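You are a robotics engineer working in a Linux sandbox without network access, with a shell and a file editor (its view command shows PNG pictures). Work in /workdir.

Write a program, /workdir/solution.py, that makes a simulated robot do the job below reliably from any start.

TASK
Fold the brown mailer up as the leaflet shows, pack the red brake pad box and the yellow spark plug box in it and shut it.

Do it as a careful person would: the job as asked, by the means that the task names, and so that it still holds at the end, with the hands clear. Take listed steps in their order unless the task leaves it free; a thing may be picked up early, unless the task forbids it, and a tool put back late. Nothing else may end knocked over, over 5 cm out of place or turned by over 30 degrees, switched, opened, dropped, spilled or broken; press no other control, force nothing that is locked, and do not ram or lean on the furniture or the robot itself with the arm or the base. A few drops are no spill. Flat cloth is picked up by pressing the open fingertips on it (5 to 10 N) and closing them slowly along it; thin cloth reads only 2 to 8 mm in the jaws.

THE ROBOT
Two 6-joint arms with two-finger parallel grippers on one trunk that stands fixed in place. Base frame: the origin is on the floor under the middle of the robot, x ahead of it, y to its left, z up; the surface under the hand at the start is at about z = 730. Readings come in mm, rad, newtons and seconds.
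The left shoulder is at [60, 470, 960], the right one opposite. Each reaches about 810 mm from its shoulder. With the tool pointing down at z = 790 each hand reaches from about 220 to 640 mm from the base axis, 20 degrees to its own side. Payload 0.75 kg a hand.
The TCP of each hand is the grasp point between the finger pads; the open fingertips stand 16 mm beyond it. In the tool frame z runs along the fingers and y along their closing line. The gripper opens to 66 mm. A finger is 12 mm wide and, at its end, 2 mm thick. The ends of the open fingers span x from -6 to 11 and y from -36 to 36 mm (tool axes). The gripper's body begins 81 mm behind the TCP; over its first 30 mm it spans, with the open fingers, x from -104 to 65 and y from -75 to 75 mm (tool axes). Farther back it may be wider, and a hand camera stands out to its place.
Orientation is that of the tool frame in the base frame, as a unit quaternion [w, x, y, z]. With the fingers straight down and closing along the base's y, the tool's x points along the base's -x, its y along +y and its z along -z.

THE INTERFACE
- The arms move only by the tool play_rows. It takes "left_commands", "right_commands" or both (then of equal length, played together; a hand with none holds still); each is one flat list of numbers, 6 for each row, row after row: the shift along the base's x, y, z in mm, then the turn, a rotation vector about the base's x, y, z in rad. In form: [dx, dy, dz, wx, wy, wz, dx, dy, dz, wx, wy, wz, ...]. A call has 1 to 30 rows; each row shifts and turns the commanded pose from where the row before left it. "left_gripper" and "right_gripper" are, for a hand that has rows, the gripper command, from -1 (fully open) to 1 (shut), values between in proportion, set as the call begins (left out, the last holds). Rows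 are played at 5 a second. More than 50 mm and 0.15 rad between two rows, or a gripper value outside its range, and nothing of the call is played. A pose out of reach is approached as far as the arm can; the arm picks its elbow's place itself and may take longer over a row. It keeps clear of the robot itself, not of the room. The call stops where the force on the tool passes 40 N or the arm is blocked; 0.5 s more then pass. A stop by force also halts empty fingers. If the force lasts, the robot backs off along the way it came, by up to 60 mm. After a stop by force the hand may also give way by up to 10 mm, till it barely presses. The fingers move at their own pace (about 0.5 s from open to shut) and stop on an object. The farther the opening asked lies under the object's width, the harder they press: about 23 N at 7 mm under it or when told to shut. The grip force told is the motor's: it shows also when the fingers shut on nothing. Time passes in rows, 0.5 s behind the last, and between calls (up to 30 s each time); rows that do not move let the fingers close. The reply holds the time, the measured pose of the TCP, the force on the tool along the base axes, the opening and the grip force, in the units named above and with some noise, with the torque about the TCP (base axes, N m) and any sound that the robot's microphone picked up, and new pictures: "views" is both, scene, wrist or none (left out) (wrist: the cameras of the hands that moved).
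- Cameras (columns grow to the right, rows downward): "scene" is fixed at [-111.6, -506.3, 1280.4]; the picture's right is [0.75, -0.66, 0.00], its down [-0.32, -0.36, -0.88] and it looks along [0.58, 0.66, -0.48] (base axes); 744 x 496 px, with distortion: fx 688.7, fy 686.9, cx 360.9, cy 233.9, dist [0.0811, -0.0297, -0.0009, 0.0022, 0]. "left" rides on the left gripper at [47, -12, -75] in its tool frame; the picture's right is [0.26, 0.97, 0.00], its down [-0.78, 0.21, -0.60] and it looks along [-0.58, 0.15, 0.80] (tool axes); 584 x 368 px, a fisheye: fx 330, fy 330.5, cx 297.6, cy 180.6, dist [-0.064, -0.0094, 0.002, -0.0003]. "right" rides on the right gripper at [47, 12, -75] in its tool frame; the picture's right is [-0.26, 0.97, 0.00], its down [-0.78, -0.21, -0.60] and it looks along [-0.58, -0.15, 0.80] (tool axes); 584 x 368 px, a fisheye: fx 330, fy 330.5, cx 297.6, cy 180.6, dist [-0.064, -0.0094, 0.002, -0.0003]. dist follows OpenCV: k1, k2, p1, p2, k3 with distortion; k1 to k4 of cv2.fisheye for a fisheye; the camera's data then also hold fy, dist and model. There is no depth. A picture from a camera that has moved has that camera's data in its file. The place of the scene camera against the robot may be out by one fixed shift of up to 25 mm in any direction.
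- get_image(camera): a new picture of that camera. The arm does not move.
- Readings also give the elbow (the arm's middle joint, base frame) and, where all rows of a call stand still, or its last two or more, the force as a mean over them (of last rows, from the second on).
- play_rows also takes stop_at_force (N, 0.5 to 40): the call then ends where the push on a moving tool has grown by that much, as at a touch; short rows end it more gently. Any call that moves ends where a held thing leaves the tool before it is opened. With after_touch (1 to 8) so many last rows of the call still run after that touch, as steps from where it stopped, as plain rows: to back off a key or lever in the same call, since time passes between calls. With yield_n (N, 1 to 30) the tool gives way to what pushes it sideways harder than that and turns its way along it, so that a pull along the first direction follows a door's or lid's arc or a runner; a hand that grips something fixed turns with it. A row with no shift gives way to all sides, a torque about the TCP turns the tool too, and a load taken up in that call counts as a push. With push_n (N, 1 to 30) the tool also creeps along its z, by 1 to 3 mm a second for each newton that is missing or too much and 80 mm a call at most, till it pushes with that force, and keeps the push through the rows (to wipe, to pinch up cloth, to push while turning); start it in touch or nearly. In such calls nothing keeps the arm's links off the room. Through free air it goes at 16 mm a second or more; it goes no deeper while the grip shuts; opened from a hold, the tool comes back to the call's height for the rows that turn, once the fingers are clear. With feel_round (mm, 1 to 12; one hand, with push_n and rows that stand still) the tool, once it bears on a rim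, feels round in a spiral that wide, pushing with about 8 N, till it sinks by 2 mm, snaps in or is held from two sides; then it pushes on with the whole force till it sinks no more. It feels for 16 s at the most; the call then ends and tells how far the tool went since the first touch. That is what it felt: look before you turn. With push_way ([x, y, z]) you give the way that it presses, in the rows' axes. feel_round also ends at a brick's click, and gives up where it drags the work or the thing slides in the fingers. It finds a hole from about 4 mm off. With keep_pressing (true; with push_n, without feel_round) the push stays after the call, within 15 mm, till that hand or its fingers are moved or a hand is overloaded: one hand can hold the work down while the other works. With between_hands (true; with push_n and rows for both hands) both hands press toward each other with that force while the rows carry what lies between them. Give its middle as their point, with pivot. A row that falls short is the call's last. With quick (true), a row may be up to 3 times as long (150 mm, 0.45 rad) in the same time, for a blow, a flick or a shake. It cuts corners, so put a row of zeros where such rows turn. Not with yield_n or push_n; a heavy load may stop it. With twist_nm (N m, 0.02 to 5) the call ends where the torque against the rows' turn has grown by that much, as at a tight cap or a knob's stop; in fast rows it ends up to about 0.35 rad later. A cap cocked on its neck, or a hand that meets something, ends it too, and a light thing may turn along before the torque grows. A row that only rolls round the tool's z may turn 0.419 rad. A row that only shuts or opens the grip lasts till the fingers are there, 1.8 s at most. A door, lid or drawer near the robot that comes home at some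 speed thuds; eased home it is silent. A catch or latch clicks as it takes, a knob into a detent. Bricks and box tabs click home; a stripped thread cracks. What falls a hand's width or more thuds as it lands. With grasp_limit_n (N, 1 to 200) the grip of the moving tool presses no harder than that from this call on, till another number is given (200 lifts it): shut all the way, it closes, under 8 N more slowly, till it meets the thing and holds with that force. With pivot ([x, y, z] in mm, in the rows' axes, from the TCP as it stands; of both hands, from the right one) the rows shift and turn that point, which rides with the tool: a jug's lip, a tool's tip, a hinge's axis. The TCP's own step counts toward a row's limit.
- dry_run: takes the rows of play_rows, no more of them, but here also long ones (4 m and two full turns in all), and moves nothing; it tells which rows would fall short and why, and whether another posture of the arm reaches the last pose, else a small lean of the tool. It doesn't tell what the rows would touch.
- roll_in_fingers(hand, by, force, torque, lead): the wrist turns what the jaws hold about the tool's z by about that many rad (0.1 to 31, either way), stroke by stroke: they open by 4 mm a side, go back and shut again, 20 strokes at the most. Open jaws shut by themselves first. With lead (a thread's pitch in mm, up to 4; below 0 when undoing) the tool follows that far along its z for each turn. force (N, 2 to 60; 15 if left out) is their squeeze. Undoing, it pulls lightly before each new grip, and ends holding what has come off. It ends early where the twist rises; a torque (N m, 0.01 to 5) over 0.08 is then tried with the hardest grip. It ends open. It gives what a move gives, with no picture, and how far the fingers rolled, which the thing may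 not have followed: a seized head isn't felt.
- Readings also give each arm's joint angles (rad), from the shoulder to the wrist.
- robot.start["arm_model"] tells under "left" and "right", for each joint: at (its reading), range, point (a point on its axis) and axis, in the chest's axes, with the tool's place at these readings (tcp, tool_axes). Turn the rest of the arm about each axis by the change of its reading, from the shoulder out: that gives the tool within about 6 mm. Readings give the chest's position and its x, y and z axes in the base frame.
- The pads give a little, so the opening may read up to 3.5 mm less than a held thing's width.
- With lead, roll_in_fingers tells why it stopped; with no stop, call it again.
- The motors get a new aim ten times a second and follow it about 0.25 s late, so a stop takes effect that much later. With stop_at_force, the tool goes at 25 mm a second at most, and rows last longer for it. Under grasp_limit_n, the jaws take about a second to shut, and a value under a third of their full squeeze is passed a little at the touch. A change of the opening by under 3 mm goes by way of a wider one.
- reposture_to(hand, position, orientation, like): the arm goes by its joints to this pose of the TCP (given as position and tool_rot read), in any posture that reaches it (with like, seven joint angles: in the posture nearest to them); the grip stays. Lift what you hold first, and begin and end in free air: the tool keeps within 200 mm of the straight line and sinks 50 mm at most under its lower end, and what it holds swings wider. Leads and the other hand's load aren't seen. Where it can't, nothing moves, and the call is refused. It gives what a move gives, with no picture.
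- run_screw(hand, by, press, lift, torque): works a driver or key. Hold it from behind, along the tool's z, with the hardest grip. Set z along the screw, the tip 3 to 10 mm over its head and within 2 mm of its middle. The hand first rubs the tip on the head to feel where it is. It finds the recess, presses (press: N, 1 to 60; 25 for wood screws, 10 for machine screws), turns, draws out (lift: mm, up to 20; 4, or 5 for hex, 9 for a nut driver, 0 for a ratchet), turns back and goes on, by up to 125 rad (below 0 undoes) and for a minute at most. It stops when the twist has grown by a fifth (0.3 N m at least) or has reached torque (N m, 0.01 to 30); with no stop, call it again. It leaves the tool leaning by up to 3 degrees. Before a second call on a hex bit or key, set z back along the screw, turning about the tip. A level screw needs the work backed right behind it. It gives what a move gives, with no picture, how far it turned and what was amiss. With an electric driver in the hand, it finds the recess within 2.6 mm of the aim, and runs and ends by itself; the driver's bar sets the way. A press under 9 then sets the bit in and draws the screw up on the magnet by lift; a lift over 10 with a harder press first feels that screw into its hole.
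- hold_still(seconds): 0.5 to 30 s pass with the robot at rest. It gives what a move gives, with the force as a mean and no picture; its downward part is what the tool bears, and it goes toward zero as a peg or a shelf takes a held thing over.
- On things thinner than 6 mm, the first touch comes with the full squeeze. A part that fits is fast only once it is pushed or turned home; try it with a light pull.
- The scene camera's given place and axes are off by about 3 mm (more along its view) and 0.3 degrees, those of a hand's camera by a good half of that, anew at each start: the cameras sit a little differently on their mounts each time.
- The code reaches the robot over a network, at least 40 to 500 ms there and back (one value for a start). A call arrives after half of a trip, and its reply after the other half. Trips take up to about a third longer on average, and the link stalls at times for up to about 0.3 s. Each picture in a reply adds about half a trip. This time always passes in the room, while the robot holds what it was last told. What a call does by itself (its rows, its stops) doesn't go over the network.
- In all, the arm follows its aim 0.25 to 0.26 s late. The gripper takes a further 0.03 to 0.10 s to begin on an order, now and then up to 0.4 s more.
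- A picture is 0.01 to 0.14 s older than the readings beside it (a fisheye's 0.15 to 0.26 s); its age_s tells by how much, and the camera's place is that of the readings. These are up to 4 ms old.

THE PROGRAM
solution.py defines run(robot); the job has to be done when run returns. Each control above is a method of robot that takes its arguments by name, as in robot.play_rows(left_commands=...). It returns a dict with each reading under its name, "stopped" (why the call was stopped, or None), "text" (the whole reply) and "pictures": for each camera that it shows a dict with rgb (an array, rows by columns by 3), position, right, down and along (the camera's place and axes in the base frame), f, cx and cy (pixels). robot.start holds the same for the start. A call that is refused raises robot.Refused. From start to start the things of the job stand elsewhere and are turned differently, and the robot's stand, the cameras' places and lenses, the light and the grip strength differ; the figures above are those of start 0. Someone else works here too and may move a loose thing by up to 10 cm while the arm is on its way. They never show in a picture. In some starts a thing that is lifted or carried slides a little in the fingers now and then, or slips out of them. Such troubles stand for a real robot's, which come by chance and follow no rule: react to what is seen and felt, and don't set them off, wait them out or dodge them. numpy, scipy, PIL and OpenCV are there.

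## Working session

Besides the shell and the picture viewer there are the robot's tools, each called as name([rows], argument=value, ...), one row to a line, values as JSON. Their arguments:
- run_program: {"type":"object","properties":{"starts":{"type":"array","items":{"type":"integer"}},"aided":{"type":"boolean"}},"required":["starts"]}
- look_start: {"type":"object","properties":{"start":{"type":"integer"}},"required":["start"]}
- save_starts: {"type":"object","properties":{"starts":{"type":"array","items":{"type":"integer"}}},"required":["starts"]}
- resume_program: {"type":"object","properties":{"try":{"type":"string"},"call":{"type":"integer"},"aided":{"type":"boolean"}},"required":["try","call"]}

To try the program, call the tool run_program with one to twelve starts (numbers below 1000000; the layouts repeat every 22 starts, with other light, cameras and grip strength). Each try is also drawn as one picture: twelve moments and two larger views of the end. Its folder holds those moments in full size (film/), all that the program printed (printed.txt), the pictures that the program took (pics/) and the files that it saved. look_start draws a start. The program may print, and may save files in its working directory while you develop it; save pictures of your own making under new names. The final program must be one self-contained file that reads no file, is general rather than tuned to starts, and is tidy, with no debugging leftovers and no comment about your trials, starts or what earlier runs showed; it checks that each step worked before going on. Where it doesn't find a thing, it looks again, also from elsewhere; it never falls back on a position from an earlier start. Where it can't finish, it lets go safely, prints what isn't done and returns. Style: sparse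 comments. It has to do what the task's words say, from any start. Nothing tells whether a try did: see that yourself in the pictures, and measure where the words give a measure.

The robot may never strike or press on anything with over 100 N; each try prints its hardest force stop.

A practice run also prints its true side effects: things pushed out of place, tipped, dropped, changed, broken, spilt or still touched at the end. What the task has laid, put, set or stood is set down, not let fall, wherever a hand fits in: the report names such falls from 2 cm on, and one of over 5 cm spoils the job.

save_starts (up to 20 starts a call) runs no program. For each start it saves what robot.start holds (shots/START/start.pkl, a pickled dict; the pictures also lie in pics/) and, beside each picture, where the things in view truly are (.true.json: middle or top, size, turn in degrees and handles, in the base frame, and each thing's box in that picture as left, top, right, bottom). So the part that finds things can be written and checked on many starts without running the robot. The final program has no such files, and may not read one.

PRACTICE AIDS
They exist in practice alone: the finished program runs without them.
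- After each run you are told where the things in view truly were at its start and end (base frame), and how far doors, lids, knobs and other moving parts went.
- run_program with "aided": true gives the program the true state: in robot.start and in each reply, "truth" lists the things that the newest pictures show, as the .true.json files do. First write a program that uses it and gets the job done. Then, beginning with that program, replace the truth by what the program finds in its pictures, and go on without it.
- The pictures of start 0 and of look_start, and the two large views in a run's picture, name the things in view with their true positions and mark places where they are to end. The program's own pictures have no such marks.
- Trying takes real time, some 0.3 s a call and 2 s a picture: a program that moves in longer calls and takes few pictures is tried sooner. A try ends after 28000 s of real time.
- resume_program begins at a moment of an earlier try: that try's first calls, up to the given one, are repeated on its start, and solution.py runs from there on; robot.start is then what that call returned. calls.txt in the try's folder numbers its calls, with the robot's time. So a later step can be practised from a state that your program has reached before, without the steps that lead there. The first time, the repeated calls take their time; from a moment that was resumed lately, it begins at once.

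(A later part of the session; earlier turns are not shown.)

run_program(starts=[176,177,178,180,181,185,186,188,189,191,194,196], aided=true)

```text
start 176: the program ran to its end; ended at 944 s after 336 calls; force stops 0; side effects: none; picture: runs/064_start176/film.png
truly, at the start (base frame, mm): brown mailer middle [326.0, 69.0, 731.0], turned -91.0 degrees; red brake pad box middle [545.0, -132.0, 741.0], turned -55.0 degrees; brown mailer inside top [330.0, 69.0, 733.0], turned -91.0 degrees; yellow spark plug box middle [529.0, -232.0, 741.0], turned 115.0 degrees; brown mailer left outer wall middle [330.0, 192.0, 731.0], turned to -0.0 degrees (shut 90.0, open 0.0); brown mailer back wall middle [407.0, 67.0, 731.0], turned to -0.0 degrees (shut 90.0, open 0.0); brown mailer front wall middle [246.0, 71.0, 731.0], turned to 0.0 degrees (shut 90.0, open 0.0); brown mailer left back ear middle [408.0, 180.0, 731.0], turned to 0.0 degrees (shut 90.0, open 0.0); brown mailer left front ear middle [250.0, 184.0, 731.0], turned to -0.0 degrees (shut 90.0, open 0.0); brown mailer left wall top middle [330.0, 224.0, 731.0], turned to -0.0 degrees (shut 90.0, open 0.0); brown mailer left inner wall middle [331.0, 256.0, 731.0], turned to -0.0 degrees (shut 90.0, open 0.0); brown mailer lid middle [486.0, 65.0, 731.0], turned to -0.0 degrees (shut 90.0, open 0.0); brown mailer right outer wall middle [323.0, -53.0, 731.0], turned to -0.0 degrees (shut 90.0, open 0.0); brown mailer left lid wing middle [489.0, 168.0, 731.0], turned to 0.0 degrees (shut 90.0, open 0.0); blue jet kit box middle [342.0, -197.0, 739.0], turned -74.0 degrees; brown mailer right back ear middle [402.0, -45.0, 731.0], turned to 0.0 degrees (shut 90.0, open 0.0)
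truly, at the end (base frame, mm): brown mailer right wall top middle [359.0, -49.0, 789.0], turned to 94.1 degrees (shut 90.0, open 0.0); brown mailer left wall top middle [371.0, 131.0, 789.0], turned to 93.2 degrees (shut 90.0, open 0.0); brown mailer right outer wall middle [359.0, -52.0, 761.0], turned to 89.5 degrees (shut 90.0, open 0.0); brown mailer right lid wing middle [362.0, -41.0, 766.0], turned to 88.9 degrees (shut 90.0, open 0.0); brown mailer right inner wall middle [359.0, -45.0, 761.0], turned to 85.2 degrees (shut 90.0, open 0.0); brown mailer left outer wall middle [371.0, 134.0, 761.0], turned to 89.5 degrees (shut 90.0, open 0.0); brown mailer left lid wing middle [372.0, 122.0, 766.0], turned to 91.5 degrees (shut 90.0, open 0.0); brown mailer left inner wall middle [371.0, 127.0, 761.0], turned to 86.1 degrees (shut 90.0, open 0.0); blue jet kit box middle [342.0, -197.0, 739.0], turned -74.0 degrees; brown mailer lid middle [366.0, 41.0, 787.0], turned to 92.6 degrees (shut 90.0, open 0.0); round orange lens middle [305.0, -300.0, 754.0], turned -90.0 degrees; brown mailer front wall middle [314.0, 44.0, 760.0], turned to 90.4 degrees (shut 90.0, open 0.0); brown mailer tuck flap middle [317.0, 44.0, 759.0], turned to 86.9 degrees (shut 90.0, open 0.0); round orange lens middle [405.0, -300.0, 754.0], turned -90.0 degrees; brown mailer back wall middle [416.0, 38.0, 761.0], turned to 90.1 degrees (shut 90.0, open 0.0); chrome reflector bowl middle [370.0, -385.0, 741.0], turned -90.0 degrees
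truly, parts that move: brown mailer left outer wall turns from 90 (shut) to 0 (open) degrees: -0 at the start, -0.1 to 90.4 on the way, 89.5 at the end; brown mailer back wall turns from 90 (shut) to 0 (open) degrees: -0 at the start, -0 to 141.5 on the way, 90.1 at the end; brown mailer front wall turns from 90 (shut) to 0 (open) degrees: 0 at the start, 0 to 141.1 on the way, 90.4 at the end; brown mailer left back ear turns from 90 (shut) to 0 (open) degrees: 0 at the start, -15.4 to 143.7 on the way, 89.4 at the end; brown mailer left front ear turns from 90 (shut) to 0 (open) degrees: -0 at the start, -15.2 to 150.4 on the way, 89.4 at the end; brown mailer left wall top turns from 90 (shut) to 0 (open) degrees: -0 at the start, -0 to 98.5 on the way, 93.2 at the end; brown mailer left inner wall turns from 90 (shut) to 0 (open) degrees: -0 at the start, -0 to 109.9 on the way, 86.1 at the end; brown mailer lid turns from 90 (shut) to 0 (open) degrees: -0 at the start, -4.9 to 92.6 on the way, 92.6 at the end

start 177: the program ran to its end; ended at 1034 s after 336 calls; force stops 0; side effects: none; picture: runs/064_start177/film.png
truly, at the start (base frame, mm): brown mailer middle [354.0, 38.0, 731.0], turned -57.0 degrees; red brake pad box middle [487.0, -222.0, 741.0], turned 158.0 degrees; brown mailer inside top [358.0, 41.0, 733.0], turned -57.0 degrees; yellow spark plug box middle [564.0, -140.0, 741.0], turned -109.0 degrees; brown mailer left back ear middle [359.0, 176.0, 731.0], turned to 0.0 degrees (shut 90.0, open 0.0); brown mailer left lid wing middle [432.0, 212.0, 731.0], turned to 0.0 degrees (shut 90.0, open 0.0); brown mailer back wall middle [422.0, 82.0, 731.0], turned to -0.0 degrees (shut 90.0, open 0.0); brown mailer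 left outer wall middle [288.0, 141.0, 731.0], turned to -0.0 degrees (shut 90.0, open 0.0); brown mailer lid middle [488.0, 125.0, 731.0], turned to -0.0 degrees (shut 90.0, open 0.0); brown mailer left wall top middle [270.0, 168.0, 731.0], turned to -0.0 degrees (shut 90.0, open 0.0); brown mailer left inner wall middle [253.0, 195.0, 731.0], turned to -0.0 degrees (shut 90.0, open 0.0); brown mailer tuck flap middle [551.0, 166.0, 731.0], turned to -0.0 degrees (shut 90.0, open 0.0); brown mailer left front ear middle [227.0, 90.0, 731.0], turned to -0.0 degrees (shut 90.0, open 0.0); blue jet kit box middle [323.0, -163.0, 739.0], turned -121.0 degrees; brown mailer front wall middle [287.0, -5.0, 731.0], turned to 0.0 degrees (shut 90.0, open 0.0); brown mailer right back ear middle [482.0, -13.0, 731.0], turned to 0.0 degrees (shut 90.0, open 0.0)
truly, at the end (base frame, mm): brown mailer right wall top middle [342.0, -51.0, 789.0], turned to 94.2 degrees (shut 90.0, open 0.0); brown mailer left wall top middle [356.0, 129.0, 789.0], turned to 93.5 degrees (shut 90.0, open 0.0); brown mailer right outer wall middle [341.0, -54.0, 761.0], turned to 89.5 degrees (shut 90.0, open 0.0); brown mailer right lid wing middle [343.0, -42.0, 766.0], turned to 91.6 degrees (shut 90.0, open 0.0); brown mailer left outer wall middle [356.0, 132.0, 761.0], turned to 89.5 degrees (shut 90.0, open 0.0); brown mailer right inner wall middle [342.0, -47.0, 761.0], turned to 85.1 degrees (shut 90.0, open 0.0); brown mailer left lid wing middle [356.0, 120.0, 766.0], turned to 92.5 degrees (shut 90.0, open 0.0); brown mailer left inner wall middle [356.0, 125.0, 761.0], turned to 85.7 degrees (shut 90.0, open 0.0); blue jet kit box middle [323.0, -163.0, 739.0], turned -121.0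 degrees; brown mailer lid middle [349.0, 39.0, 787.0], turned to 91.4 degrees (shut 90.0, open 0.0); round orange lens middle [305.0, -300.0, 754.0], turned -90.0 degrees; brown mailer front wall middle [297.0, 43.0, 760.0], turned to 89.2 degrees (shut 90.0, open 0.0); brown mailer tuck flap middle [300.0, 43.0, 759.0], turned to 88.2 degrees (shut 90.0, open 0.0); brown mailer back wall middle [400.0, 35.0, 761.0], turned to 91.3 degrees (shut 90.0, open 0.0); round orange lens middle [405.0, -300.0, 754.0], turned -90.0 degrees; chrome reflector bowl middle [370.0, -385.0, 741.0], turned -90.0 degrees
truly, parts that move: brown mailer left back ear turns from 90 (shut) to 0 (open) degrees: 0 at the start, -15.5 to 146.9 on the way, 89.5 at the end; brown mailer left lid wing turns from 90 (shut) to 0 (open) degrees: 0 at the start, -1.4 to 157.3 on the way, 92.5 at the end; brown mailer back wall turns from 90 (shut) to 0 (open) degrees: -0 at the start, -0 to 141.6 on the way, 91.3 at the end; brown mailer left outer wall turns from 90 (shut) to 0 (open) degrees: -0 at the start, -0 to 90.4 on the way, 89.5 at the end; brown mailer lid turns from 90 (shut) to 0 (open) degrees: -0 at the start, -5.2 to 91.4 on the way, 91.4 at the end; brown mailer left wall top turns from 90 (shut) to 0 (open) degrees: -0 at the start, -0 to 98.3 on the way, 93.5 at the end; brown mailer left inner wall turns from 90 (shut) to 0 (open) degrees: -0 at the start, -0 to 109.1 on the way, 85.7 at the end; brown mailer tuck flap turns from 90 (shut) to 0 (open) degrees: -0 at the start, -0 to 126.2 on the way, 88.2 at the end

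start 178: the program ran to its end; ended at 975 s after 333 calls; force stops 0; side effects: none; picture: runs/064_start178/film.png
truly, at the start (base frame, mm): brown mailer middle [372.0, 30.0, 731.0], turned -93.0 degrees; red brake pad box middle [545.0, -171.0, 741.0], turned -118.0 degrees; brown mailer inside top [376.0, 30.0, 733.0], turned -93.0 degrees; yellow spark plug box middle [484.0, -243.0, 741.0], turned -87.0 degrees; round orange lens middle [355.0, -300.0, 754.0], turned -90.0 degrees; round orange lens middle [455.0, -300.0, 754.0], turned -90.0 degrees; blue jet kit box middle [396.0, -232.0, 739.0], turned -94.0 degrees; brown mailer left front ear middle [300.0, 147.0, 731.0], turned to -0.0 degrees (shut 90.0, open 0.0); brown mailer left outer wall middle [380.0, 152.0, 731.0], turned to -0.0 degrees (shut 90.0, open 0.0); large white bulb middle [330.0, -417.0, 757.0], turned -90.0 degrees; brown mailer left wall top middle [382.0, 185.0, 731.0], turned to -0.0 degrees (shut 90.0, open 0.0); brown mailer front wall middle [292.0, 35.0, 731.0], turned to 0.0 degrees (shut 90.0, open 0.0); chrome reflector bowl middle [420.0, -385.0, 741.0], turned -90.0 degrees; brown mailer right inner wall middle [361.0, -156.0, 731.0], turned to -0.0 degrees (shut 90.0, open 0.0); brown mailer left inner wall middle [383.0, 216.0, 731.0], turned to -0.0 degrees (shut 90.0, open 0.0); brown mailer left back ear middle [458.0, 138.0, 731.0], turned to 0.0 degrees (shut 90.0, open 0.0)
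truly, at the end (base frame, mm): brown mailer right wall top middle [358.0, -54.0, 789.0], turned to 94.1 degrees (shut 90.0, open 0.0); brown mailer left wall top middle [370.0, 127.0, 789.0], turned to 93.6 degrees (shut 90.0, open 0.0); brown mailer right outer wall middle [358.0, -57.0, 761.0], turned to 89.5 degrees (shut 90.0, open 0.0); brown mailer right lid wing middle [362.0, -44.0, 766.0], turned to 93.3 degrees (shut 90.0, open 0.0); brown mailer left outer wall middle [370.0, 130.0, 761.0], turned to 89.5 degrees (shut 90.0, open 0.0); brown mailer right inner wall middle [359.0, -50.0, 761.0], turned to 85.2 degrees (shut 90.0, open 0.0); brown mailer left lid wing middle [372.0, 117.0, 766.0], turned to 92.2 degrees (shut 90.0, open 0.0); brown mailer left inner wall middle [369.0, 123.0, 761.0], turned to 85.7 degrees (shut 90.0, open 0.0); brown mailer lid middle [366.0, 36.0, 787.0], turned to 93.0 degrees (shut 90.0, open 0.0); blue jet kit box middle [396.0, -232.0, 739.0], turned -94.0 degrees; round orange lens middle [355.0, -300.0, 754.0], turned -90.0 degrees; brown mailer front wall middle [313.0, 40.0, 760.0], turned to 90.9 degrees (shut 90.0, open 0.0); brown mailer tuck flap middle [316.0, 39.0, 759.0], turned to 86.5 degrees (shut 90.0, open 0.0); brown mailer back wall middle [416.0, 33.0, 761.0], turned to 89.7 degrees (shut 90.0, open 0.0); round orange lens middle [455.0, -300.0, 754.0], turned -90.0 degrees; chrome reflector bowl middle [420.0, -385.0, 741.0], turned -90.0 degrees
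truly, parts that move: brown mailer left front ear turns from 90 (shut) to 0 (open) degrees: -0 at the start, -14.5 to 155.5 on the way, 89.5 at the end; brown mailer left outer wall turns from 90 (shut) to 0 (open) degrees: -0 at the start, -0.1 to 90.4 on the way, 89.5 at the end; brown mailer left wall top turns from 90 (shut) to 0 (open) degrees: -0 at the start, -0 to 98.6 on the way, 93.6 at the end; brown mailer front wall turns from 90 (shut) to 0 (open) degrees: 0 at the start, 0 to 141 on the way, 90.9 at the end; brown mailer right inner wall turns from 90 (shut) to 0 (open) degrees: -0 at the start, -0.2 to 109.7 on the way, 85.2 at the end; brown mailer left inner wall turns from 90 (shut) to 0 (open) degrees: -0 at the start, -0 to 108.9 on the way, 85.7 at the end; brown mailer left back ear turns from 90 (shut) to 0 (open) degrees: 0 at the start, -16.2 to 149.1 on the way, 89.4 at the end; brown mailer right wall top turns from 90 (shut) to 0 (open) degrees: -0 at the start, -0.2 to 99.1 on the way, 94.1 at the end

start 180: the program ran to its end; ended at 1126 s after 357 calls; force stops 0; side effects: none; picture: runs/064_start180/film.png
truly, at the start (base frame, mm): brown mailer middle [306.0, 24.0, 731.0], turned -98.0 degrees; red brake pad box middle [545.0, -137.0, 741.0], turned 14.0 degrees; brown mailer inside top [310.0, 24.0, 733.0], turned -98.0 degrees; yellow spark plug box middle [524.0, -251.0, 741.0], turned 76.0 degrees; round orange lens middle [405.0, -300.0, 754.0], turned -90.0 degrees; brown mailer left outer wall middle [324.0, 146.0, 731.0], turned to -0.0 degrees (shut 90.0, open 0.0); brown mailer left wall top middle [328.0, 178.0, 731.0], turned to -0.0 degrees (shut 90.0, open 0.0); brown mailer left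 back ear middle [400.0, 124.0, 731.0], turned to 0.0 degrees (shut 90.0, open 0.0); brown mailer left inner wall middle [333.0, 209.0, 731.0], turned to -0.0 degrees (shut 90.0, open 0.0); brown mailer left front ear middle [244.0, 147.0, 731.0], turned to -0.0 degrees (shut 90.0, open 0.0); round orange lens middle [305.0, -300.0, 754.0], turned -90.0 degrees; brown mailer back wall middle [386.0, 13.0, 731.0], turned to -0.0 degrees (shut 90.0, open 0.0); brown mailer front wall middle [226.0, 36.0, 731.0], turned to 0.0 degrees (shut 90.0, open 0.0); blue jet kit box middle [324.0, -230.0, 739.0], turned -90.0 degrees; brown mailer left lid wing middle [479.0, 103.0, 731.0], turned to 0.0 degrees (shut 90.0, open 0.0); chrome reflector bowl middle [370.0, -385.0, 741.0], turned -90.0 degrees
truly, at the end (base frame, mm): brown mailer right wall top middle [358.0, -56.0, 789.0], turned to 94.1 degrees (shut 90.0, open 0.0); brown mailer left wall top middle [387.0, 122.0, 789.0], turned to 93.3 degrees (shut 90.0, open 0.0); brown mailer right outer wall middle [357.0, -59.0, 761.0], turned to 89.5 degrees (shut 90.0, open 0.0); brown mailer right lid wing middle [361.0, -47.0, 766.0], turned to 92.5 degrees (shut 90.0, open 0.0); brown mailer left outer wall middle [387.0, 125.0, 761.0], turned to 89.5 degrees (shut 90.0, open 0.0); brown mailer left lid wing middle [387.0, 113.0, 766.0], turned to 91.4 degrees (shut 90.0, open 0.0); brown mailer right inner wall middle [358.0, -52.0, 761.0], turned to 85.2 degrees (shut 90.0, open 0.0); brown mailer left inner wall middle [386.0, 118.0, 761.0], turned to 86.0 degrees (shut 90.0, open 0.0); blue jet kit box middle [324.0, -230.0, 739.0], turned -90.0 degrees; brown mailer lid middle [373.0, 33.0, 787.0], turned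 to 91.9 degrees (shut 90.0, open 0.0); round orange lens middle [305.0, -300.0, 754.0], turned -90.0 degrees; brown mailer front wall middle [321.0, 41.0, 760.0], turned to 89.7 degrees (shut 90.0, open 0.0); brown mailer tuck flap middle [324.0, 41.0, 759.0], turned to 87.6 degrees (shut 90.0, open 0.0); brown mailer back wall middle [423.0, 25.0, 761.0], turned to 90.7 degrees (shut 90.0, open 0.0); round orange lens middle [405.0, -300.0, 754.0], turned -90.0 degrees; chrome reflector bowl middle [370.0, -385.0, 741.0], turned -90.0 degrees
truly, parts that move: brown mailer left outer wall turns from 90 (shut) to 0 (open) degrees: -0 at the start, -0.1 to 90.4 on the way, 89.5 at the end; brown mailer left wall top turns from 90 (shut) to 0 (open) degrees: -0 at the start, -0.1 to 98.2 on the way, 93.3 at the end; brown mailer left back ear turns from 90 (shut) to 0 (open) degrees: 0 at the start, -16.2 to 147.3 on the way, 89.4 at the end; brown mailer left inner wall turns from 90 (shut) to 0 (open) degrees: -0 at the start, -0 to 108.8 on the way, 86 at the end; brown mailer left front ear turns from 90 (shut) to 0 (open) degrees: -0 at the start, -15 to 156 on the way, 89.4 at the end; brown mailer back wall turns from 90 (shut) to 0 (open) degrees: -0 at the start, -0 to 141.8 on the way, 90.7 at the end; brown mailer front wall turns from 90 (shut) to 0 (open) degrees: 0 at the start, 0 to 141.3 on the way, 89.7 at the end; brown mailer left lid wing turns from 90 (shut) to 0 (open) degrees: 0 at the start, -0.9 to 154.1 on the way, 91.4 at the end
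left side wall: injected

start 181: the program ran to its end; ended at 1036 s after 328 calls; force stops 0; side effects: none; picture: runs/064_start181/film.png
truly, at the start (base frame, mm): brown mailer middle [373.0, 16.0, 731.0], turned -99.0 degrees; red brake pad box middle [581.0, -272.0, 741.0], turned -174.0 degrees; brown mailer inside top [377.0, 15.0, 733.0], turned -99.0 degrees; yellow spark plug box middle [513.0, -260.0, 741.0], turned 8.0 degrees; round orange lens middle [455.0, -350.0, 754.0], turned -90.0 degrees; round orange lens middle [355.0, -350.0, 754.0], turned -90.0 degrees; blue jet kit box middle [433.0, -234.0, 739.0], turned -92.0 degrees; brown mailer left front ear middle [313.0, 139.0, 731.0], turned to -0.0 degrees (shut 90.0, open 0.0); brown mailer front wall middle [294.0, 29.0, 731.0], turned to 0.0 degrees (shut 90.0, open 0.0); brown mailer left outer wall middle [393.0, 137.0, 731.0], turned to -0.0 degrees (shut 90.0, open 0.0); brown mailer left wall top middle [398.0, 168.0, 731.0], turned to -0.0 degrees (shut 90.0, open 0.0); chrome reflector bowl middle [420.0, -435.0, 741.0], turned -90.0 degrees; brown mailer left back ear middle [470.0, 114.0, 731.0], turned to 0.0 degrees (shut 90.0, open 0.0); brown mailer back wall middle [453.0, 3.0, 731.0], turned to -0.0 degrees (shut 90.0, open 0.0); brown mailer left inner wall middle [404.0, 199.0, 731.0], turned to -0.0 degrees (shut 90.0, open 0.0); large white bulb middle [330.0, -467.0, 757.0], turned -90.0 degrees
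truly, at the end (base frame, mm): brown mailer right wall top middle [356.0, -54.0, 789.0], turned to 93.1 degrees (shut 90.0, open 0.0); brown mailer left wall top middle [381.0, 124.0, 789.0], turned to 93.0 degrees (shut 90.0, open 0.0); brown mailer left outer wall middle [382.0, 128.0, 761.0], turned to 89.5 degrees (shut 90.0, open 0.0); brown mailer right outer wall middle [355.0, -58.0, 761.0], turned to 89.5 degrees (shut 90.0, open 0.0); brown mailer right lid wing middle [358.0, -46.0, 766.0], turned to 89.9 degrees (shut 90.0, open 0.0); brown mailer left lid wing middle [381.0, 115.0, 766.0], turned to 92.6 degrees (shut 90.0, open 0.0); brown mailer left inner wall middle [381.0, 121.0, 761.0], turned to 86.3 degrees (shut 90.0, open 0.0); brown mailer right inner wall middle [356.0, -50.0, 761.0], turned to 86.2 degrees (shut 90.0, open 0.0); brown mailer lid middle [369.0, 35.0, 787.0], turned to 91.7 degrees (shut 90.0, open 0.0); brown mailer front wall middle [317.0, 42.0, 760.0], turned to 89.5 degrees (shut 90.0, open 0.0); brown mailer tuck flap middle [320.0, 42.0, 759.0], turned to 87.8 degrees (shut 90.0, open 0.0); blue jet kit box middle [433.0, -234.0, 739.0], turned -92.0 degrees; brown mailer back wall middle [419.0, 28.0, 761.0], turned to 90.9 degrees (shut 90.0, open 0.0); round orange lens middle [355.0, -350.0, 754.0], turned -90.0 degrees; round orange lens middle [455.0, -350.0, 754.0], turned -90.0 degrees; chrome reflector bowl middle [420.0, -435.0, 741.0], turned -90.0 degrees
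truly, parts that move: brown mailer left front ear turns from 90 (shut) to 0 (open) degrees: -0 at the start, -15.5 to 152.3 on the way, 89.4 at the end; brown mailer front wall turns from 90 (shut) to 0 (open) degrees: 0 at the start, 0 to 140.3 on the way, 89.5 at the end; brown mailer left outer wall turns from 90 (shut) to 0 (open) degrees: -0 at the start, -0.1 to 90.4 on the way, 89.5 at the end; brown mailer left wall top turns from 90 (shut) to 0 (open) degrees: -0 at the start, -1.6 to 98.1 on the way, 93 at the end; brown mailer left back ear turns from 90 (shut) to 0 (open) degrees: 0 at the start, -15 to 147.8 on the way, 89.4 at the end; brown mailer back wall turns from 90 (shut) to 0 (open) degrees: -0 at the start, -0 to 141.3 on the way, 90.9 at the end; brown mailer left inner wall turns from 90 (shut) to 0 (open) degrees: -0 at the start, -1.6 to 109.4 on the way, 86.3 at the end; brown mailer right inner wall turns from 90 (shut) to 0 (open) degrees: -0 at the start, -0 to 109.5 on the way, 86.2 at the end

start 185: the program ran to its end; ended at 963 s after 350 calls; force stops 0; side effects: none; picture: runs/064_start185/film.png
truly, at the start (base frame, mm): brown mailer middle [350.0, 63.0, 731.0], turned -94.0 degrees; red brake pad box middle [478.0, -182.0, 741.0], turned 84.0 degrees; brown mailer inside top [354.0, 63.0, 733.0], turned -94.0 degrees; yellow spark plug box middle [553.0, -260.0, 741.0], turned 178.0 degrees; round orange lens middle [405.0, -300.0, 754.0], turned -90.0 degrees; round orange lens middle [305.0, -300.0, 754.0], turned -90.0 degrees; brown mailer left outer wall middle [358.0, 185.0, 731.0], turned to -0.0 degrees (shut 90.0, open 0.0); brown mailer front wall middle [270.0, 68.0, 731.0],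 turned to 0.0 degrees (shut 90.0, open 0.0); brown mailer left front ear middle [279.0, 180.0, 731.0], turned to -0.0 degrees (shut 90.0, open 0.0); brown mailer left wall top middle [360.0, 217.0, 731.0], turned to -0.0 degrees (shut 90.0, open 0.0); brown mailer back wall middle [430.0, 57.0, 731.0], turned to -0.0 degrees (shut 90.0, open 0.0); blue jet kit box middle [277.0, -230.0, 739.0], turned -86.0 degrees; brown mailer left back ear middle [436.0, 170.0, 731.0], turned to 0.0 degrees (shut 90.0, open 0.0); brown mailer right inner wall middle [337.0, -123.0, 731.0], turned to -0.0 degrees (shut 90.0, open 0.0); brown mailer left inner wall middle [363.0, 249.0, 731.0], turned to -0.0 degrees (shut 90.0, open 0.0); brown mailer right wall top middle [339.0, -92.0, 731.0], turned to -0.0 degrees (shut 90.0, open 0.0)
truly, at the end (base frame, mm): brown mailer left wall top middle [382.0, 128.0, 789.0], turned to 93.3 degrees (shut 90.0, open 0.0); brown mailer right wall top middle [347.0, -49.0, 789.0], turned to 94.0 degrees (shut 90.0, open 0.0); brown mailer left outer wall middle [383.0, 131.0, 761.0], turned to 89.5 degrees (shut 90.0, open 0.0); brown mailer right outer wall middle [346.0, -52.0, 761.0], turned to 89.5 degrees (shut 90.0, open 0.0); brown mailer left lid wing middle [381.0, 119.0, 766.0], turned to 92.5 degrees (shut 90.0, open 0.0); brown mailer right lid wing middle [350.0, -40.0, 766.0], turned to 92.7 degrees (shut 90.0, open 0.0); brown mailer left inner wall middle [381.0, 124.0, 761.0], turned to 86.0 degrees (shut 90.0, open 0.0); brown mailer right inner wall middle [348.0, -45.0, 761.0], turned to 85.3 degrees (shut 90.0, open 0.0); blue jet kit box middle [277.0, -230.0, 739.0], turned -86.0 degrees; brown mailer lid middle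 [365.0, 40.0, 787.0], turned to 91.6 degrees (shut 90.0, open 0.0); brown mailer front wall middle [314.0, 50.0, 760.0], turned to 89.4 degrees (shut 90.0, open 0.0); round orange lens middle [305.0, -300.0, 754.0], turned -90.0 degrees; brown mailer tuck flap middle [317.0, 49.0, 759.0], turned to 88.0 degrees (shut 90.0, open 0.0); brown mailer back wall middle [414.0, 30.0, 761.0], turned to 91.1 degrees (shut 90.0, open 0.0); round orange lens middle [405.0, -300.0, 754.0], turned -90.0 degrees; chrome reflector bowl middle [370.0, -385.0, 741.0], turned -90.0 degrees
truly, parts that move: brown mailer left outer wall turns from 90 (shut) to 0 (open) degrees: -0 at the start, -0.1 to 90.4 on the way, 89.5 at the end; brown mailer front wall turns from 90 (shut) to 0 (open) degrees: 0 at the start, 0 to 140.8 on the way, 89.4 at the end; brown mailer left front ear turns from 90 (shut) to 0 (open) degrees: -0 at the start, -14.4 to 151.9 on the way, 89.4 at the end; brown mailer left wall top turns from 90 (shut) to 0 (open) degrees: -0 at the start, -0.2 to 98.3 on the way, 93.3 at the end; brown mailer back wall turns from 90 (shut) to 0 (open) degrees: -0 at the start, -0 to 141 on the way, 91.1 at the end; brown mailer left back ear turns from 90 (shut) to 0 (open) degrees: 0 at the start, -14.8 to 152 on the way, 89.5 at the end; brown mailer right inner wall turns from 90 (shut) to 0 (open) degrees: -0 at the start, -0.1 to 109 on the way, 85.3 at the end; brown mailer left inner wall turns from 90 (shut) to 0 (open) degrees: -0 at the start, -0.1 to 110.4 on the way, 86 at the end
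right side wall: injected

start 186: the program ran to its end; ended at 997 s after 339 calls; force stops 0; side effects: none; picture: runs/064_start186/film.png
truly, at the start (base frame, mm): brown mailer middle [343.0, 77.0, 731.0], turned -111.0 degrees; red brake pad box middle [505.0, -266.0, 741.0], turned -131.0 degrees; brown mailer inside top [346.0, 76.0, 733.0], turned -111.0 degrees; yellow spark plug box middle [483.0, -154.0, 741.0], turned -119.0 degrees; round orange lens middle [305.0, -300.0, 754.0], turned -90.0 degrees; round orange lens middle [405.0, -300.0, 754.0], turned -90.0 degrees; blue jet kit box middle [381.0, -159.0, 739.0], turned -98.0 degrees; brown mailer front wall middle [268.0, 106.0, 731.0], turned to 0.0 degrees (shut 90.0, open 0.0); brown mailer left outer wall middle [386.0, 192.0, 731.0], turned to -0.0 degrees (shut 90.0, open 0.0); brown mailer left front ear middle [309.0, 211.0, 731.0], turned to -0.0 degrees (shut 90.0, open 0.0); brown mailer back wall middle [418.0, 48.0, 731.0], turned to -0.0 degrees (shut 90.0, open 0.0); brown mailer left wall top middle [398.0, 222.0, 731.0], turned to -0.0 degrees (shut 90.0, open 0.0); brown mailer left back ear middle [457.0, 154.0, 731.0], turned to 0.0 degrees (shut 90.0, open 0.0); brown mailer left inner wall middle [409.0, 251.0, 731.0], turned to -0.0 degrees (shut 90.0, open 0.0); chrome reflector bowl middle [370.0, -385.0, 741.0], turned -90.0 degrees; brown mailer right inner wall middle [276.0, -97.0, 731.0], turned to -0.0 degrees (shut 90.0, open 0.0)
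truly, at the end (base frame, mm): brown mailer middle [374.0, 29.0, 731.0], turned -95.0 degrees; brown mailer right lid wing middle [366.0, -72.0, 802.0], turned to -22.6 degrees (shut 90.0, open 0.0); brown mailer right wall top middle [366.0, -61.0, 789.0], turned to 95.0 degrees (shut 90.0, open 0.0); brown mailer left wall top middle [382.0, 119.0, 789.0], turned to 92.8 degrees (shut 90.0, open 0.0); brown mailer left lid wing middle [380.0, 110.0, 773.0], turned to 91.5 degrees (shut 90.0, open 0.0); brown mailer right outer wall middle [365.0, -64.0, 761.0], turned to 89.5 degrees (shut 90.0, open 0.0); brown mailer left outer wall middle [383.0, 122.0, 761.0], turned to 89.5 degrees (shut 90.0, open 0.0); blue jet kit box middle [381.0, -159.0, 739.0], turned -98.0 degrees; brown mailer lid middle [375.0, 29.0, 794.0], turned to 84.3 degrees (shut 90.0, open 0.0); brown mailer tuck flap middle [326.0, 33.0, 772.0], turned to 94.8 degrees (shut 90.0, open 0.0); round orange lens middle [305.0, -300.0, 754.0], turned -90.0 degrees; brown mailer front wall middle [323.0, 34.0, 760.0], turned to 89.6 degrees (shut 90.0, open 0.0); round orange lens middle [405.0, -300.0, 754.0], turned -90.0 degrees; brown mailer back wall middle [425.0, 24.0, 761.0], turned to 90.8 degrees (shut 90.0, open 0.0); chrome reflector bowl middle [370.0, -385.0, 741.0], turned -90.0 degrees; large white bulb middle [280.0, -417.0, 757.0], turned -90.0 degrees
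truly, parts that move: brown mailer front wall turns from 90 (shut) to 0 (open) degrees: 0 at the start, 0 to 140.8 on the way, 89.6 at the end; brown mailer left outer wall turns from 90 (shut) to 0 (open) degrees: -0 at the start, -0.3 to 90.5 on the way, 89.5 at the end; brown mailer left front ear turns from 90 (shut) to 0 (open) degrees: -0 at the start, -15 to 154.5 on the way, 89.4 at the end; brown mailer back wall turns from 90 (shut) to 0 (open) degrees: -0 at the start, -0 to 140.7 on the way, 90.8 at the end; brown mailer left wall top turns from 90 (shut) to 0 (open) degrees: -0 at the start, -0.4 to 97.6 on the way, 92.8 at the end; brown mailer left back ear turns from 90 (shut) to 0 (open) degrees: 0 at the start, -14.5 to 148.1 on the way, 89.4 at the end; brown mailer left inner wall turns from 90 (shut) to 0 (open) degrees: -0 at the start, -0.2 to 109.5 on the way, 86.5 at the end; brown mailer right inner wall turns from 90 (shut) to 0 (open) degrees: -0 at the start, -0 to 110.5 on the way, 84.3 at the end

start 188: the program ran to its end; ended at 1019 s after 347 calls; force stops 0; side effects: none; picture: runs/064_start188/film.png
truly, at the start (base frame, mm): brown mailer middle [328.0, -27.0, 731.0], turned -87.0 degrees; red brake pad box middle [493.0, -239.0, 741.0], turned 5.0 degrees; brown mailer inside top [332.0, -27.0, 733.0], turned -87.0 degrees; yellow spark plug box middle [530.0, -318.0, 741.0], turned -104.0 degrees; round orange lens middle [405.0, -400.0, 754.0], turned -90.0 degrees; round orange lens middle [305.0, -400.0, 754.0], turned -90.0 degrees; blue jet kit box middle [321.0, -304.0, 739.0], turned -75.0 degrees; brown mailer left outer wall middle [322.0, 95.0, 731.0], turned to -0.0 degrees (shut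 90.0, open 0.0); brown mailer left back ear middle [401.0, 89.0, 731.0], turned to 0.0 degrees (shut 90.0, open 0.0); brown mailer back wall middle [408.0, -24.0, 731.0], turned to -0.0 degrees (shut 90.0, open 0.0); brown mailer left wall top middle [320.0, 127.0, 731.0], turned to -0.0 degrees (shut 90.0, open 0.0); brown mailer left front ear middle [243.0, 81.0, 731.0], turned to -0.0 degrees (shut 90.0, open 0.0); chrome reflector bowl middle [370.0, -485.0, 741.0], turned -90.0 degrees; brown mailer front wall middle [247.0, -31.0, 731.0], turned to 0.0 degrees (shut 90.0, open 0.0); brown mailer left inner wall middle [319.0, 159.0, 731.0], turned to -0.0 degrees (shut 90.0, open 0.0); large white bulb middle [280.0, -517.0, 757.0], turned -90.0 degrees
truly, at the end (base frame, mm): brown mailer right wall top middle [393.0, -53.0, 789.0], turned to 92.2 degrees (shut 90.0, open 0.0); brown mailer left wall top middle [395.0, 128.0, 789.0], turned to 93.3 degrees (shut 90.0, open 0.0); brown mailer left outer wall middle [395.0, 131.0, 761.0], turned to 89.5 degrees (shut 90.0, open 0.0); brown mailer right outer wall middle [393.0, -56.0, 761.0], turned to 89.5 degrees (shut 90.0, open 0.0); brown mailer left lid wing middle [396.0, 119.0, 766.0], turned to 90.7 degrees (shut 90.0, open 0.0); brown mailer right lid wing middle [395.0, -44.0, 766.0], turned to 92.1 degrees (shut 90.0, open 0.0); brown mailer left inner wall middle [395.0, 124.0, 761.0], turned to 86.0 degrees (shut 90.0, open 0.0); brown mailer right inner wall middle [393.0, -49.0, 761.0], turned to 87.1 degrees (shut 90.0, open 0.0); brown mailer lid middle [395.0, 37.0, 787.0], turned to 91.8 degrees (shut 90.0, open 0.0); brown mailer front wall middle [343.0, 38.0, 760.0], turned to 89.6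 degrees (shut 90.0, open 0.0); brown mailer tuck flap middle [346.0, 38.0, 759.0], turned to 87.7 degrees (shut 90.0, open 0.0); brown mailer back wall middle [445.0, 37.0, 761.0], turned to 90.9 degrees (shut 90.0, open 0.0); blue jet kit box middle [321.0, -304.0, 739.0], turned -75.0 degrees; round orange lens middle [405.0, -400.0, 754.0], turned -90.0 degrees; round orange lens middle [305.0, -400.0, 754.0], turned -90.0 degrees; mailer leaflet middle [729.0, -38.0, 863.0], turned -89.0 degrees
truly, parts that move: brown mailer left outer wall turns from 90 (shut) to 0 (open) degrees: -0 at the start, -0 to 90.4 on the way, 89.5 at the end; brown mailer left back ear turns from 90 (shut) to 0 (open) degrees: 0 at the start, -14.9 to 149 on the way, 89.4 at the end; brown mailer back wall turns from 90 (shut) to 0 (open) degrees: -0 at the start, -0 to 141.1 on the way, 90.9 at the end; brown mailer left wall top turns from 90 (shut) to 0 (open) degrees: -0 at the start, -0 to 98 on the way, 93.3 at the end; brown mailer left front ear turns from 90 (shut) to 0 (open) degrees: -0 at the start, -15.1 to 154.2 on the way, 89.4 at the end; brown mailer front wall turns from 90 (shut) to 0 (open) degrees: 0 at the start, 0 to 140.9 on the way, 89.6 at the end; brown mailer left inner wall turns from 90 (shut) to 0 (open) degrees: -0 at the start, -0 to 109.3 on the way, 86 at the end; brown mailer right inner wall turns from 90 (shut) to 0 (open) degrees: -0 at the start, -0.2 to 110.6 on the way, 87.1 at the end
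shutting the lid: the tuck has not gone in

start 189: the program ran to its end; ended at 1040 s after 359 calls; force stops 0; side effects: none; picture: runs/064_start189/film.png
truly, at the start (base frame, mm): brown mailer middle [335.0, 69.0, 731.0], turned -78.0 degrees; red brake pad box middle [509.0, -175.0, 741.0], turned -54.0 degrees; brown mailer inside top [339.0, 70.0, 733.0], turned -78.0 degrees; yellow spark plug box middle [380.0, -236.0, 741.0], turned -89.0 degrees; brown mailer left back ear middle [390.0, 195.0, 731.0], turned to 0.0 degrees (shut 90.0, open 0.0); brown mailer back wall middle [414.0, 86.0, 731.0], turned to -0.0 degrees (shut 90.0, open 0.0); brown mailer left outer wall middle [310.0, 189.0, 731.0], turned to -0.0 degrees (shut 90.0, open 0.0); brown mailer left lid wing middle [471.0, 203.0, 731.0], turned to 0.0 degrees (shut 90.0, open 0.0); brown mailer lid middle [491.0, 101.0, 731.0], turned to -0.0 degrees (shut 90.0, open 0.0); brown mailer left wall top middle [304.0, 221.0, 731.0], turned to -0.0 degrees (shut 90.0, open 0.0); brown mailer left inner wall middle [298.0, 252.0, 731.0], turned to -0.0 degrees (shut 90.0, open 0.0); brown mailer left front ear middle [235.0, 164.0, 731.0], turned to -0.0 degrees (shut 90.0, open 0.0); brown mailer front wall middle [256.0, 53.0, 731.0], turned to 0.0 degrees (shut 90.0, open 0.0); brown mailer right back ear middle [435.0, -25.0, 731.0], turned to 0.0 degrees (shut 90.0, open 0.0); brown mailer tuck flap middle [565.0, 117.0, 731.0], turned to -0.0 degrees (shut 90.0, open 0.0); brown mailer right lid wing middle [512.0, 1.0, 731.0], turned to 0.0 degrees (shut 90.0, open 0.0)
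truly, at the end (base frame, mm): brown mailer left wall top middle [383.0, 129.0, 789.0], turned to 92.8 degrees (shut 90.0, open 0.0); brown mailer right wall top middle [356.0, -49.0, 789.0], turned to 93.1 degrees (shut 90.0, open 0.0); brown mailer left outer wall middle [384.0, 132.0, 761.0], turned to 89.5 degrees (shut 90.0, open 0.0); brown mailer left lid wing middle [384.0, 120.0, 766.0], turned to 91.7 degrees (shut 90.0, open 0.0); brown mailer right outer wall middle [355.0, -53.0, 761.0], turned to 89.5 degrees (shut 90.0, open 0.0); brown mailer right lid wing middle [359.0, -41.0, 766.0], turned to 90.8 degrees (shut 90.0, open 0.0); brown mailer left inner wall middle [383.0, 125.0, 761.0], turned to 86.5 degrees (shut 90.0, open 0.0); brown mailer right inner wall middle [356.0, -46.0, 761.0], turned to 86.2 degrees (shut 90.0, open 0.0); blue jet kit box middle [260.0, -138.0, 739.0], turned -97.0 degrees; brown mailer lid middle [371.0, 40.0, 787.0], turned to 92.2 degrees (shut 90.0, open 0.0); round orange lens middle [305.0, -300.0, 754.0], turned -90.0 degrees; brown mailer front wall middle [319.0, 48.0, 760.0], turned to 90.0 degrees (shut 90.0, open 0.0); brown mailer tuck flap middle [322.0, 47.0, 759.0], turned to 87.3 degrees (shut 90.0, open 0.0); brown mailer back wall middle [420.0, 32.0, 761.0], turned to 90.5 degrees (shut 90.0, open 0.0); round orange lens middle [405.0, -300.0, 754.0], turned -90.0 degrees; chrome reflector bowl middle [370.0, -385.0, 741.0], turned -90.0 degrees
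truly, parts that move: brown mailer left back ear turns from 90 (shut) to 0 (open) degrees: 0 at the start, -13.9 to 147.9 on the way, 89.4 at the end; brown mailer back wall turns from 90 (shut) to 0 (open) degrees: -0 at the start, -0 to 140.4 on the way, 90.5 at the end; brown mailer left outer wall turns from 90 (shut) to 0 (open) degrees: -0 at the start, -0 to 90.4 on the way, 89.5 at the end; brown mailer left lid wing turns from 90 (shut) to 0 (open) degrees: 0 at the start, -1.3 to 157.6 on the way, 91.7 at the end; brown mailer lid turns from 90 (shut) to 0 (open) degrees: -0 at the start, -8.5 to 92.2 on the way, 92.2 at the end; brown mailer left wall top turns from 90 (shut) to 0 (open) degrees: -0 at the start, -0 to 97.3 on the way, 92.8 at the end; brown mailer left inner wall turns from 90 (shut) to 0 (open) degrees: -0 at the start, -0 to 109.6 on the way, 86.5 at the end; brown mailer left front ear turns from 90 (shut) to 0 (open) degrees: -0 at the start, -14.6 to 153.5 on the way, 89.4 at the end
right side wall: injected

start 191: the program ran to its end; ended at 984 s after 340 calls; force stops 0; side effects: none; picture: runs/064_start191/film.png
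truly, at the start (base frame, mm): brown mailer middle [378.0, 48.0, 731.0], turned -71.0 degrees; red brake pad box middle [554.0, -180.0, 741.0], turned 178.0 degrees; brown mailer inside top [382.0, 50.0, 733.0], turned -71.0 degrees; yellow spark plug box middle [462.0, -198.0, 741.0], turned 160.0 degrees; blue jet kit box middle [299.0, -159.0, 739.0], turned -64.0 degrees; round orange lens middle [405.0, -300.0, 754.0], turned -90.0 degrees; round orange lens middle [305.0, -300.0, 754.0], turned -90.0 degrees; brown mailer right inner wall middle [439.0, -128.0, 731.0], turned to -0.0 degrees (shut 90.0, open 0.0); brown mailer right wall top middle [429.0, -98.0, 731.0], turned to -0.0 degrees (shut 90.0, open 0.0); brown mailer right front ear middle [340.0, -84.0, 731.0], turned to -0.0 degrees (shut 90.0, open 0.0); brown mailer left outer wall middle [337.0, 164.0, 731.0], turned to -0.0 degrees (shut 90.0, open 0.0); brown mailer right outer wall middle [418.0, -67.0, 731.0], turned to -0.0 degrees (shut 90.0, open 0.0); brown mailer left wall top middle [327.0, 194.0, 731.0], turned to -0.0 degrees (shut 90.0, open 0.0); brown mailer left front ear middle [266.0, 128.0, 731.0], turned to -0.0 degrees (shut 90.0, open 0.0); brown mailer left inner wall middle [316.0, 224.0, 731.0], turned to -0.0 degrees (shut 90.0, open 0.0); brown mailer left back ear middle [415.0, 181.0, 731.0], turned to 0.0 degrees (shut 90.0, open 0.0)
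truly, at the end (base frame, mm): brown mailer right wall top middle [351.0, -58.0, 789.0], turned to 94.0 degrees (shut 90.0, open 0.0); brown mailer left wall top middle [376.0, 121.0, 789.0], turned to 93.2 degrees (shut 90.0, open 0.0); brown mailer right outer wall middle [350.0, -61.0, 761.0], turned to 89.5 degrees (shut 90.0, open 0.0); brown mailer right lid wing middle [353.0, -49.0, 766.0], turned to 92.5 degrees (shut 90.0, open 0.0); brown mailer left outer wall middle [376.0, 124.0, 761.0], turned to 89.5 degrees (shut 90.0, open 0.0); brown mailer left lid wing middle [376.0, 112.0, 766.0], turned to 91.8 degrees (shut 90.0, open 0.0); brown mailer right inner wall middle [351.0, -54.0, 761.0], turned to 85.3 degrees (shut 90.0, open 0.0); brown mailer left inner wall middle [375.0, 117.0, 761.0], turned to 86.1 degrees (shut 90.0, open 0.0); blue jet kit box middle [299.0, -159.0, 739.0], turned -64.0 degrees; brown mailer lid middle [364.0, 31.0, 787.0], turned to 91.7 degrees (shut 90.0, open 0.0); round orange lens middle [305.0, -300.0, 754.0], turned -90.0 degrees; brown mailer front wall middle [312.0, 38.0, 760.0], turned to 89.5 degrees (shut 90.0, open 0.0); brown mailer tuck flap middle [315.0, 38.0, 759.0], turned to 87.8 degrees (shut 90.0, open 0.0); round orange lens middle [405.0, -300.0, 754.0], turned -90.0 degrees; brown mailer back wall middle [414.0, 24.0, 761.0], turned to 91.0 degrees (shut 90.0, open 0.0); chrome reflector bowl middle [370.0, -385.0, 741.0], turned -90.0 degrees
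truly, parts that move: brown mailer right inner wall turns from 90 (shut) to 0 (open) degrees: -0 at the start, -0 to 110.1 on the way, 85.3 at the end; brown mailer right wall top turns from 90 (shut) to 0 (open) degrees: -0 at the start, -0 to 98.2 on the way, 94 at the end; brown mailer right front ear turns from 90 (shut) to 0 (open) degrees: -0 at the start, -11.9 to 150.8 on the way, 89.4 at the end; brown mailer left outer wall turns from 90 (shut) to 0 (open) degrees: -0 at the start, -0 to 90.4 on the way, 89.5 at the end; brown mailer right outer wall turns from 90 (shut) to 0 (open) degrees: -0 at the start, -0.1 to 90.4 on the way, 89.5 at the end; brown mailer left wall top turns from 90 (shut) to 0 (open) degrees: -0 at the start, -0 to 96.8 on the way, 93.2 at the end; brown mailer left front ear turns from 90 (shut) to 0 (open) degrees: -0 at the start, -15.6 to 159.2 on the way, 89.4 at the end; brown mailer left inner wall turns from 90 (shut) to 0 (open) degrees: -0 at the start, -0 to 109.2 on the way, 86.1 at the end

start 194: the program ran to its end; ended at 1141 s after 358 calls; force stops 0; side effects: none; picture: runs/064_start194/film.png
truly, at the start (base frame, mm): brown mailer middle [366.0, 47.0, 731.0], turned -75.0 degrees; red brake pad box middle [520.0, -260.0, 741.0], turned -93.0 degrees; brown mailer inside top [370.0, 48.0, 733.0], turned -75.0 degrees; yellow spark plug box middle [547.0, -140.0, 741.0], turned 61.0 degrees; brown mailer left outer wall middle [335.0, 166.0, 731.0], turned to -0.0 degrees (shut 90.0, open 0.0); brown mailer front wall middle [288.0, 27.0, 731.0], turned to 0.0 degrees (shut 90.0, open 0.0); brown mailer left front ear middle [261.0, 136.0, 731.0], turned to -0.0 degrees (shut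 90.0, open 0.0); brown mailer left wall top middle [326.0, 197.0, 731.0], turned to -0.0 degrees (shut 90.0, open 0.0); brown mailer back wall middle [444.0, 68.0, 731.0], turned to -0.0 degrees (shut 90.0, open 0.0); brown mailer left back ear middle [414.0, 176.0, 731.0], turned to 0.0 degrees (shut 90.0, open 0.0); brown mailer left inner wall middle [318.0, 228.0, 731.0], turned to -0.0 degrees (shut 90.0, open 0.0); round orange lens middle [405.0, -300.0, 754.0], turned -90.0 degrees; brown mailer right outer wall middle [397.0, -71.0, 731.0], turned to -0.0 degrees (shut 90.0, open 0.0); brown mailer right front ear middle [318.0, -82.0, 731.0], turned to -0.0 degrees (shut 90.0, open 0.0); brown mailer left lid wing middle [494.0, 188.0, 731.0], turned to 0.0 degrees (shut 90.0, open 0.0); brown mailer lid middle [520.0, 88.0, 731.0], turned to -0.0 degrees (shut 90.0, open 0.0)
truly, at the end (base frame, mm): brown mailer right wall top middle [356.0, -46.0, 789.0], turned to 94.1 degrees (shut 90.0, open 0.0); brown mailer left wall top middle [378.0, 133.0, 789.0], turned to 92.9 degrees (shut 90.0, open 0.0); brown mailer right outer wall middle [355.0, -49.0, 761.0], turned to 89.5 degrees (shut 90.0, open 0.0); brown mailer right lid wing middle [358.0, -37.0, 766.0], turned to 91.3 degrees (shut 90.0, open 0.0); brown mailer right inner wall middle [356.0, -42.0, 761.0], turned to 85.2 degrees (shut 90.0, open 0.0); brown mailer left outer wall middle [378.0, 137.0, 761.0], turned to 89.5 degrees (shut 90.0, open 0.0); brown mailer left lid wing middle [378.0, 125.0, 766.0], turned to 90.9 degrees (shut 90.0, open 0.0); brown mailer left inner wall middle [378.0, 130.0, 761.0], turned to 86.4 degrees (shut 90.0, open 0.0); blue jet kit box middle [284.0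, -192.0, 739.0], turned -91.0 degrees; brown mailer lid middle [367.0, 44.0, 787.0], turned to 91.4 degrees (shut 90.0, open 0.0); round orange lens middle [305.0, -300.0, 754.0], turned -90.0 degrees; brown mailer front wall middle [315.0, 50.0, 760.0], turned to 89.1 degrees (shut 90.0, open 0.0); brown mailer tuck flap middle [318.0, 50.0, 759.0], turned to 88.2 degrees (shut 90.0, open 0.0); brown mailer back wall middle [417.0, 38.0, 761.0], turned to 91.3 degrees (shut 90.0, open 0.0); round orange lens middle [405.0, -300.0, 754.0], turned -90.0 degrees; chrome reflector bowl middle [370.0, -385.0, 741.0], turned -90.0 degrees
truly, parts that move: brown mailer left outer wall turns from 90 (shut) to 0 (open) degrees: -0 at the start, -0 to 90.4 on the way, 89.5 at the end; brown mailer front wall turns from 90 (shut) to 0 (open) degrees: 0 at the start, 0 to 141.1 on the way, 89.1 at the end; brown mailer left front ear turns from 90 (shut) to 0 (open) degrees: -0 at the start, -15.1 to 154.9 on the way, 89.4 at the end; brown mailer left wall top turns from 90 (shut) to 0 (open) degrees: -0 at the start, -0 to 98.9 on the way, 92.9 at the end; brown mailer back wall turns from 90 (shut) to 0 (open) degrees: -0 at the start, -0 to 141.3 on the way, 91.3 at the end; brown mailer left back ear turns from 90 (shut) to 0 (open) degrees: 0 at the start, -14.9 to 149.1 on the way, 89.5 at the end; brown mailer left inner wall turns from 90 (shut) to 0 (open) degrees: -0 at the start, -0 to 109.1 on the way, 86.4 at the end; brown mailer right outer wall turns from 90 (shut) to 0 (open) degrees: -0 at the start, -0.1 to 90.4 on the way, 89.5 at the end
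red box: the right hand has lost its hold

start 196: the program ran to its end; ended at 995 s after 341 calls; force stops 0; side effects: none; picture: runs/064_start196/film.png
truly, at the start (base frame, mm): brown mailer middle [345.0, 72.0, 731.0], turned -109.0 degrees; red brake pad box middle [519.0, -231.0, 741.0], turned 104.0 degrees; brown mailer inside top [349.0, 71.0, 733.0], turned -109.0 degrees; yellow spark plug box middle [537.0, -140.0, 741.0], turned 107.0 degrees; brown mailer left outer wall middle [386.0, 187.0, 731.0], turned to -0.0 degrees (shut 90.0, open 0.0); brown mailer left wall top middle [396.0, 218.0, 731.0], turned to -0.0 degrees (shut 90.0, open 0.0); brown mailer left front ear middle [308.0, 204.0, 731.0], turned to -0.0 degrees (shut 90.0, open 0.0); brown mailer left inner wall middle [407.0, 248.0, 731.0], turned to -0.0 degrees (shut 90.0, open 0.0); brown mailer left back ear middle [457.0, 152.0, 731.0], turned to 0.0 degrees (shut 90.0, open 0.0); brown mailer front wall middle [269.0, 99.0, 731.0], turned to 0.0 degrees (shut 90.0, open 0.0); brown mailer back wall middle [421.0, 45.0, 731.0], turned to -0.0 degrees (shut 90.0, open 0.0); brown mailer left lid wing middle [530.0, 116.0, 731.0], turned to 0.0 degrees (shut 90.0, open 0.0); blue jet kit box middle [272.0, -208.0, 739.0], turned -56.0 degrees; round orange lens middle [305.0, -300.0, 754.0], turned -90.0 degrees; brown mailer lid middle [495.0, 19.0, 731.0], turned to -0.0 degrees (shut 90.0, open 0.0); brown mailer right inner wall middle [283.0, -104.0, 731.0], turned to -0.0 degrees (shut 90.0, open 0.0)
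truly, at the end (base frame, mm): brown mailer right wall top middle [369.0, -50.0, 789.0], turned to 94.2 degrees (shut 90.0, open 0.0); brown mailer left wall top middle [382.0, 130.0, 789.0], turned to 93.2 degrees (shut 90.0, open 0.0); brown mailer left front ear middle [353.0, 132.0, 759.0], turned to 89.4 degrees (shut 90.0, open 0.0); brown mailer left outer wall middle [382.0, 133.0, 761.0], turned to 89.5 degrees (shut 90.0, open 0.0); brown mailer right outer wall middle [369.0, -53.0, 761.0], turned to 89.5 degrees (shut 90.0, open 0.0); brown mailer right lid wing middle [371.0, -41.0, 766.0], turned to 90.7 degrees (shut 90.0, open 0.0); brown mailer left lid wing middle [382.0, 121.0, 766.0], turned to 91.8 degrees (shut 90.0, open 0.0); brown mailer left inner wall middle [382.0, 126.0, 761.0], turned to 86.1 degrees (shut 90.0, open 0.0); brown mailer right inner wall middle [370.0, -46.0, 761.0], turned to 85.1 degrees (shut 90.0, open 0.0); blue jet kit box middle [272.0, -208.0, 739.0], turned -56.0 degrees; brown mailer lid middle [376.0, 40.0, 787.0], turned to 91.6 degrees (shut 90.0, open 0.0); round orange lens middle [305.0, -300.0, 754.0], turned -90.0 degrees; brown mailer front wall middle [324.0, 44.0, 760.0], turned to 89.4 degrees (shut 90.0, open 0.0); brown mailer tuck flap middle [327.0, 44.0, 759.0], turned to 87.9 degrees (shut 90.0, open 0.0); round orange lens middle [405.0, -300.0, 754.0], turned -90.0 degrees; brown mailer back wall middle [426.0, 37.0, 761.0], turned to 91.1 degrees (shut 90.0, open 0.0)
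truly, parts that move: brown mailer left outer wall turns from 90 (shut) to 0 (open) degrees: -0 at the start, -0.3 to 90.5 on the way, 89.5 at the end; brown mailer left wall top turns from 90 (shut) to 0 (open) degrees: -0 at the start, -0 to 97.3 on the way, 93.2 at the end; brown mailer left front ear turns from 90 (shut) to 0 (open) degrees: -0 at the start, -15.1 to 154.7 on the way, 89.4 at the end; brown mailer left inner wall turns from 90 (shut) to 0 (open) degrees: -0 at the start, -0 to 109.3 on the way, 86.1 at the end; brown mailer left back ear turns from 90 (shut) to 0 (open) degrees: 0 at the start, -14.5 to 149.9 on the way, 89.5 at the end; brown mailer front wall turns from 90 (shut) to 0 (open) degrees: 0 at the start, 0 to 140.4 on the way, 89.4 at the end; brown mailer back wall turns from 90 (shut) to 0 (open) degrees: -0 at the start, -0 to 140 on the way, 91.1 at the end; brown mailer left lid wing turns from 90 (shut) to 0 (open) degrees: 0 at the start, -0.1 to 154.2 on the way, 91.8 at the end
```

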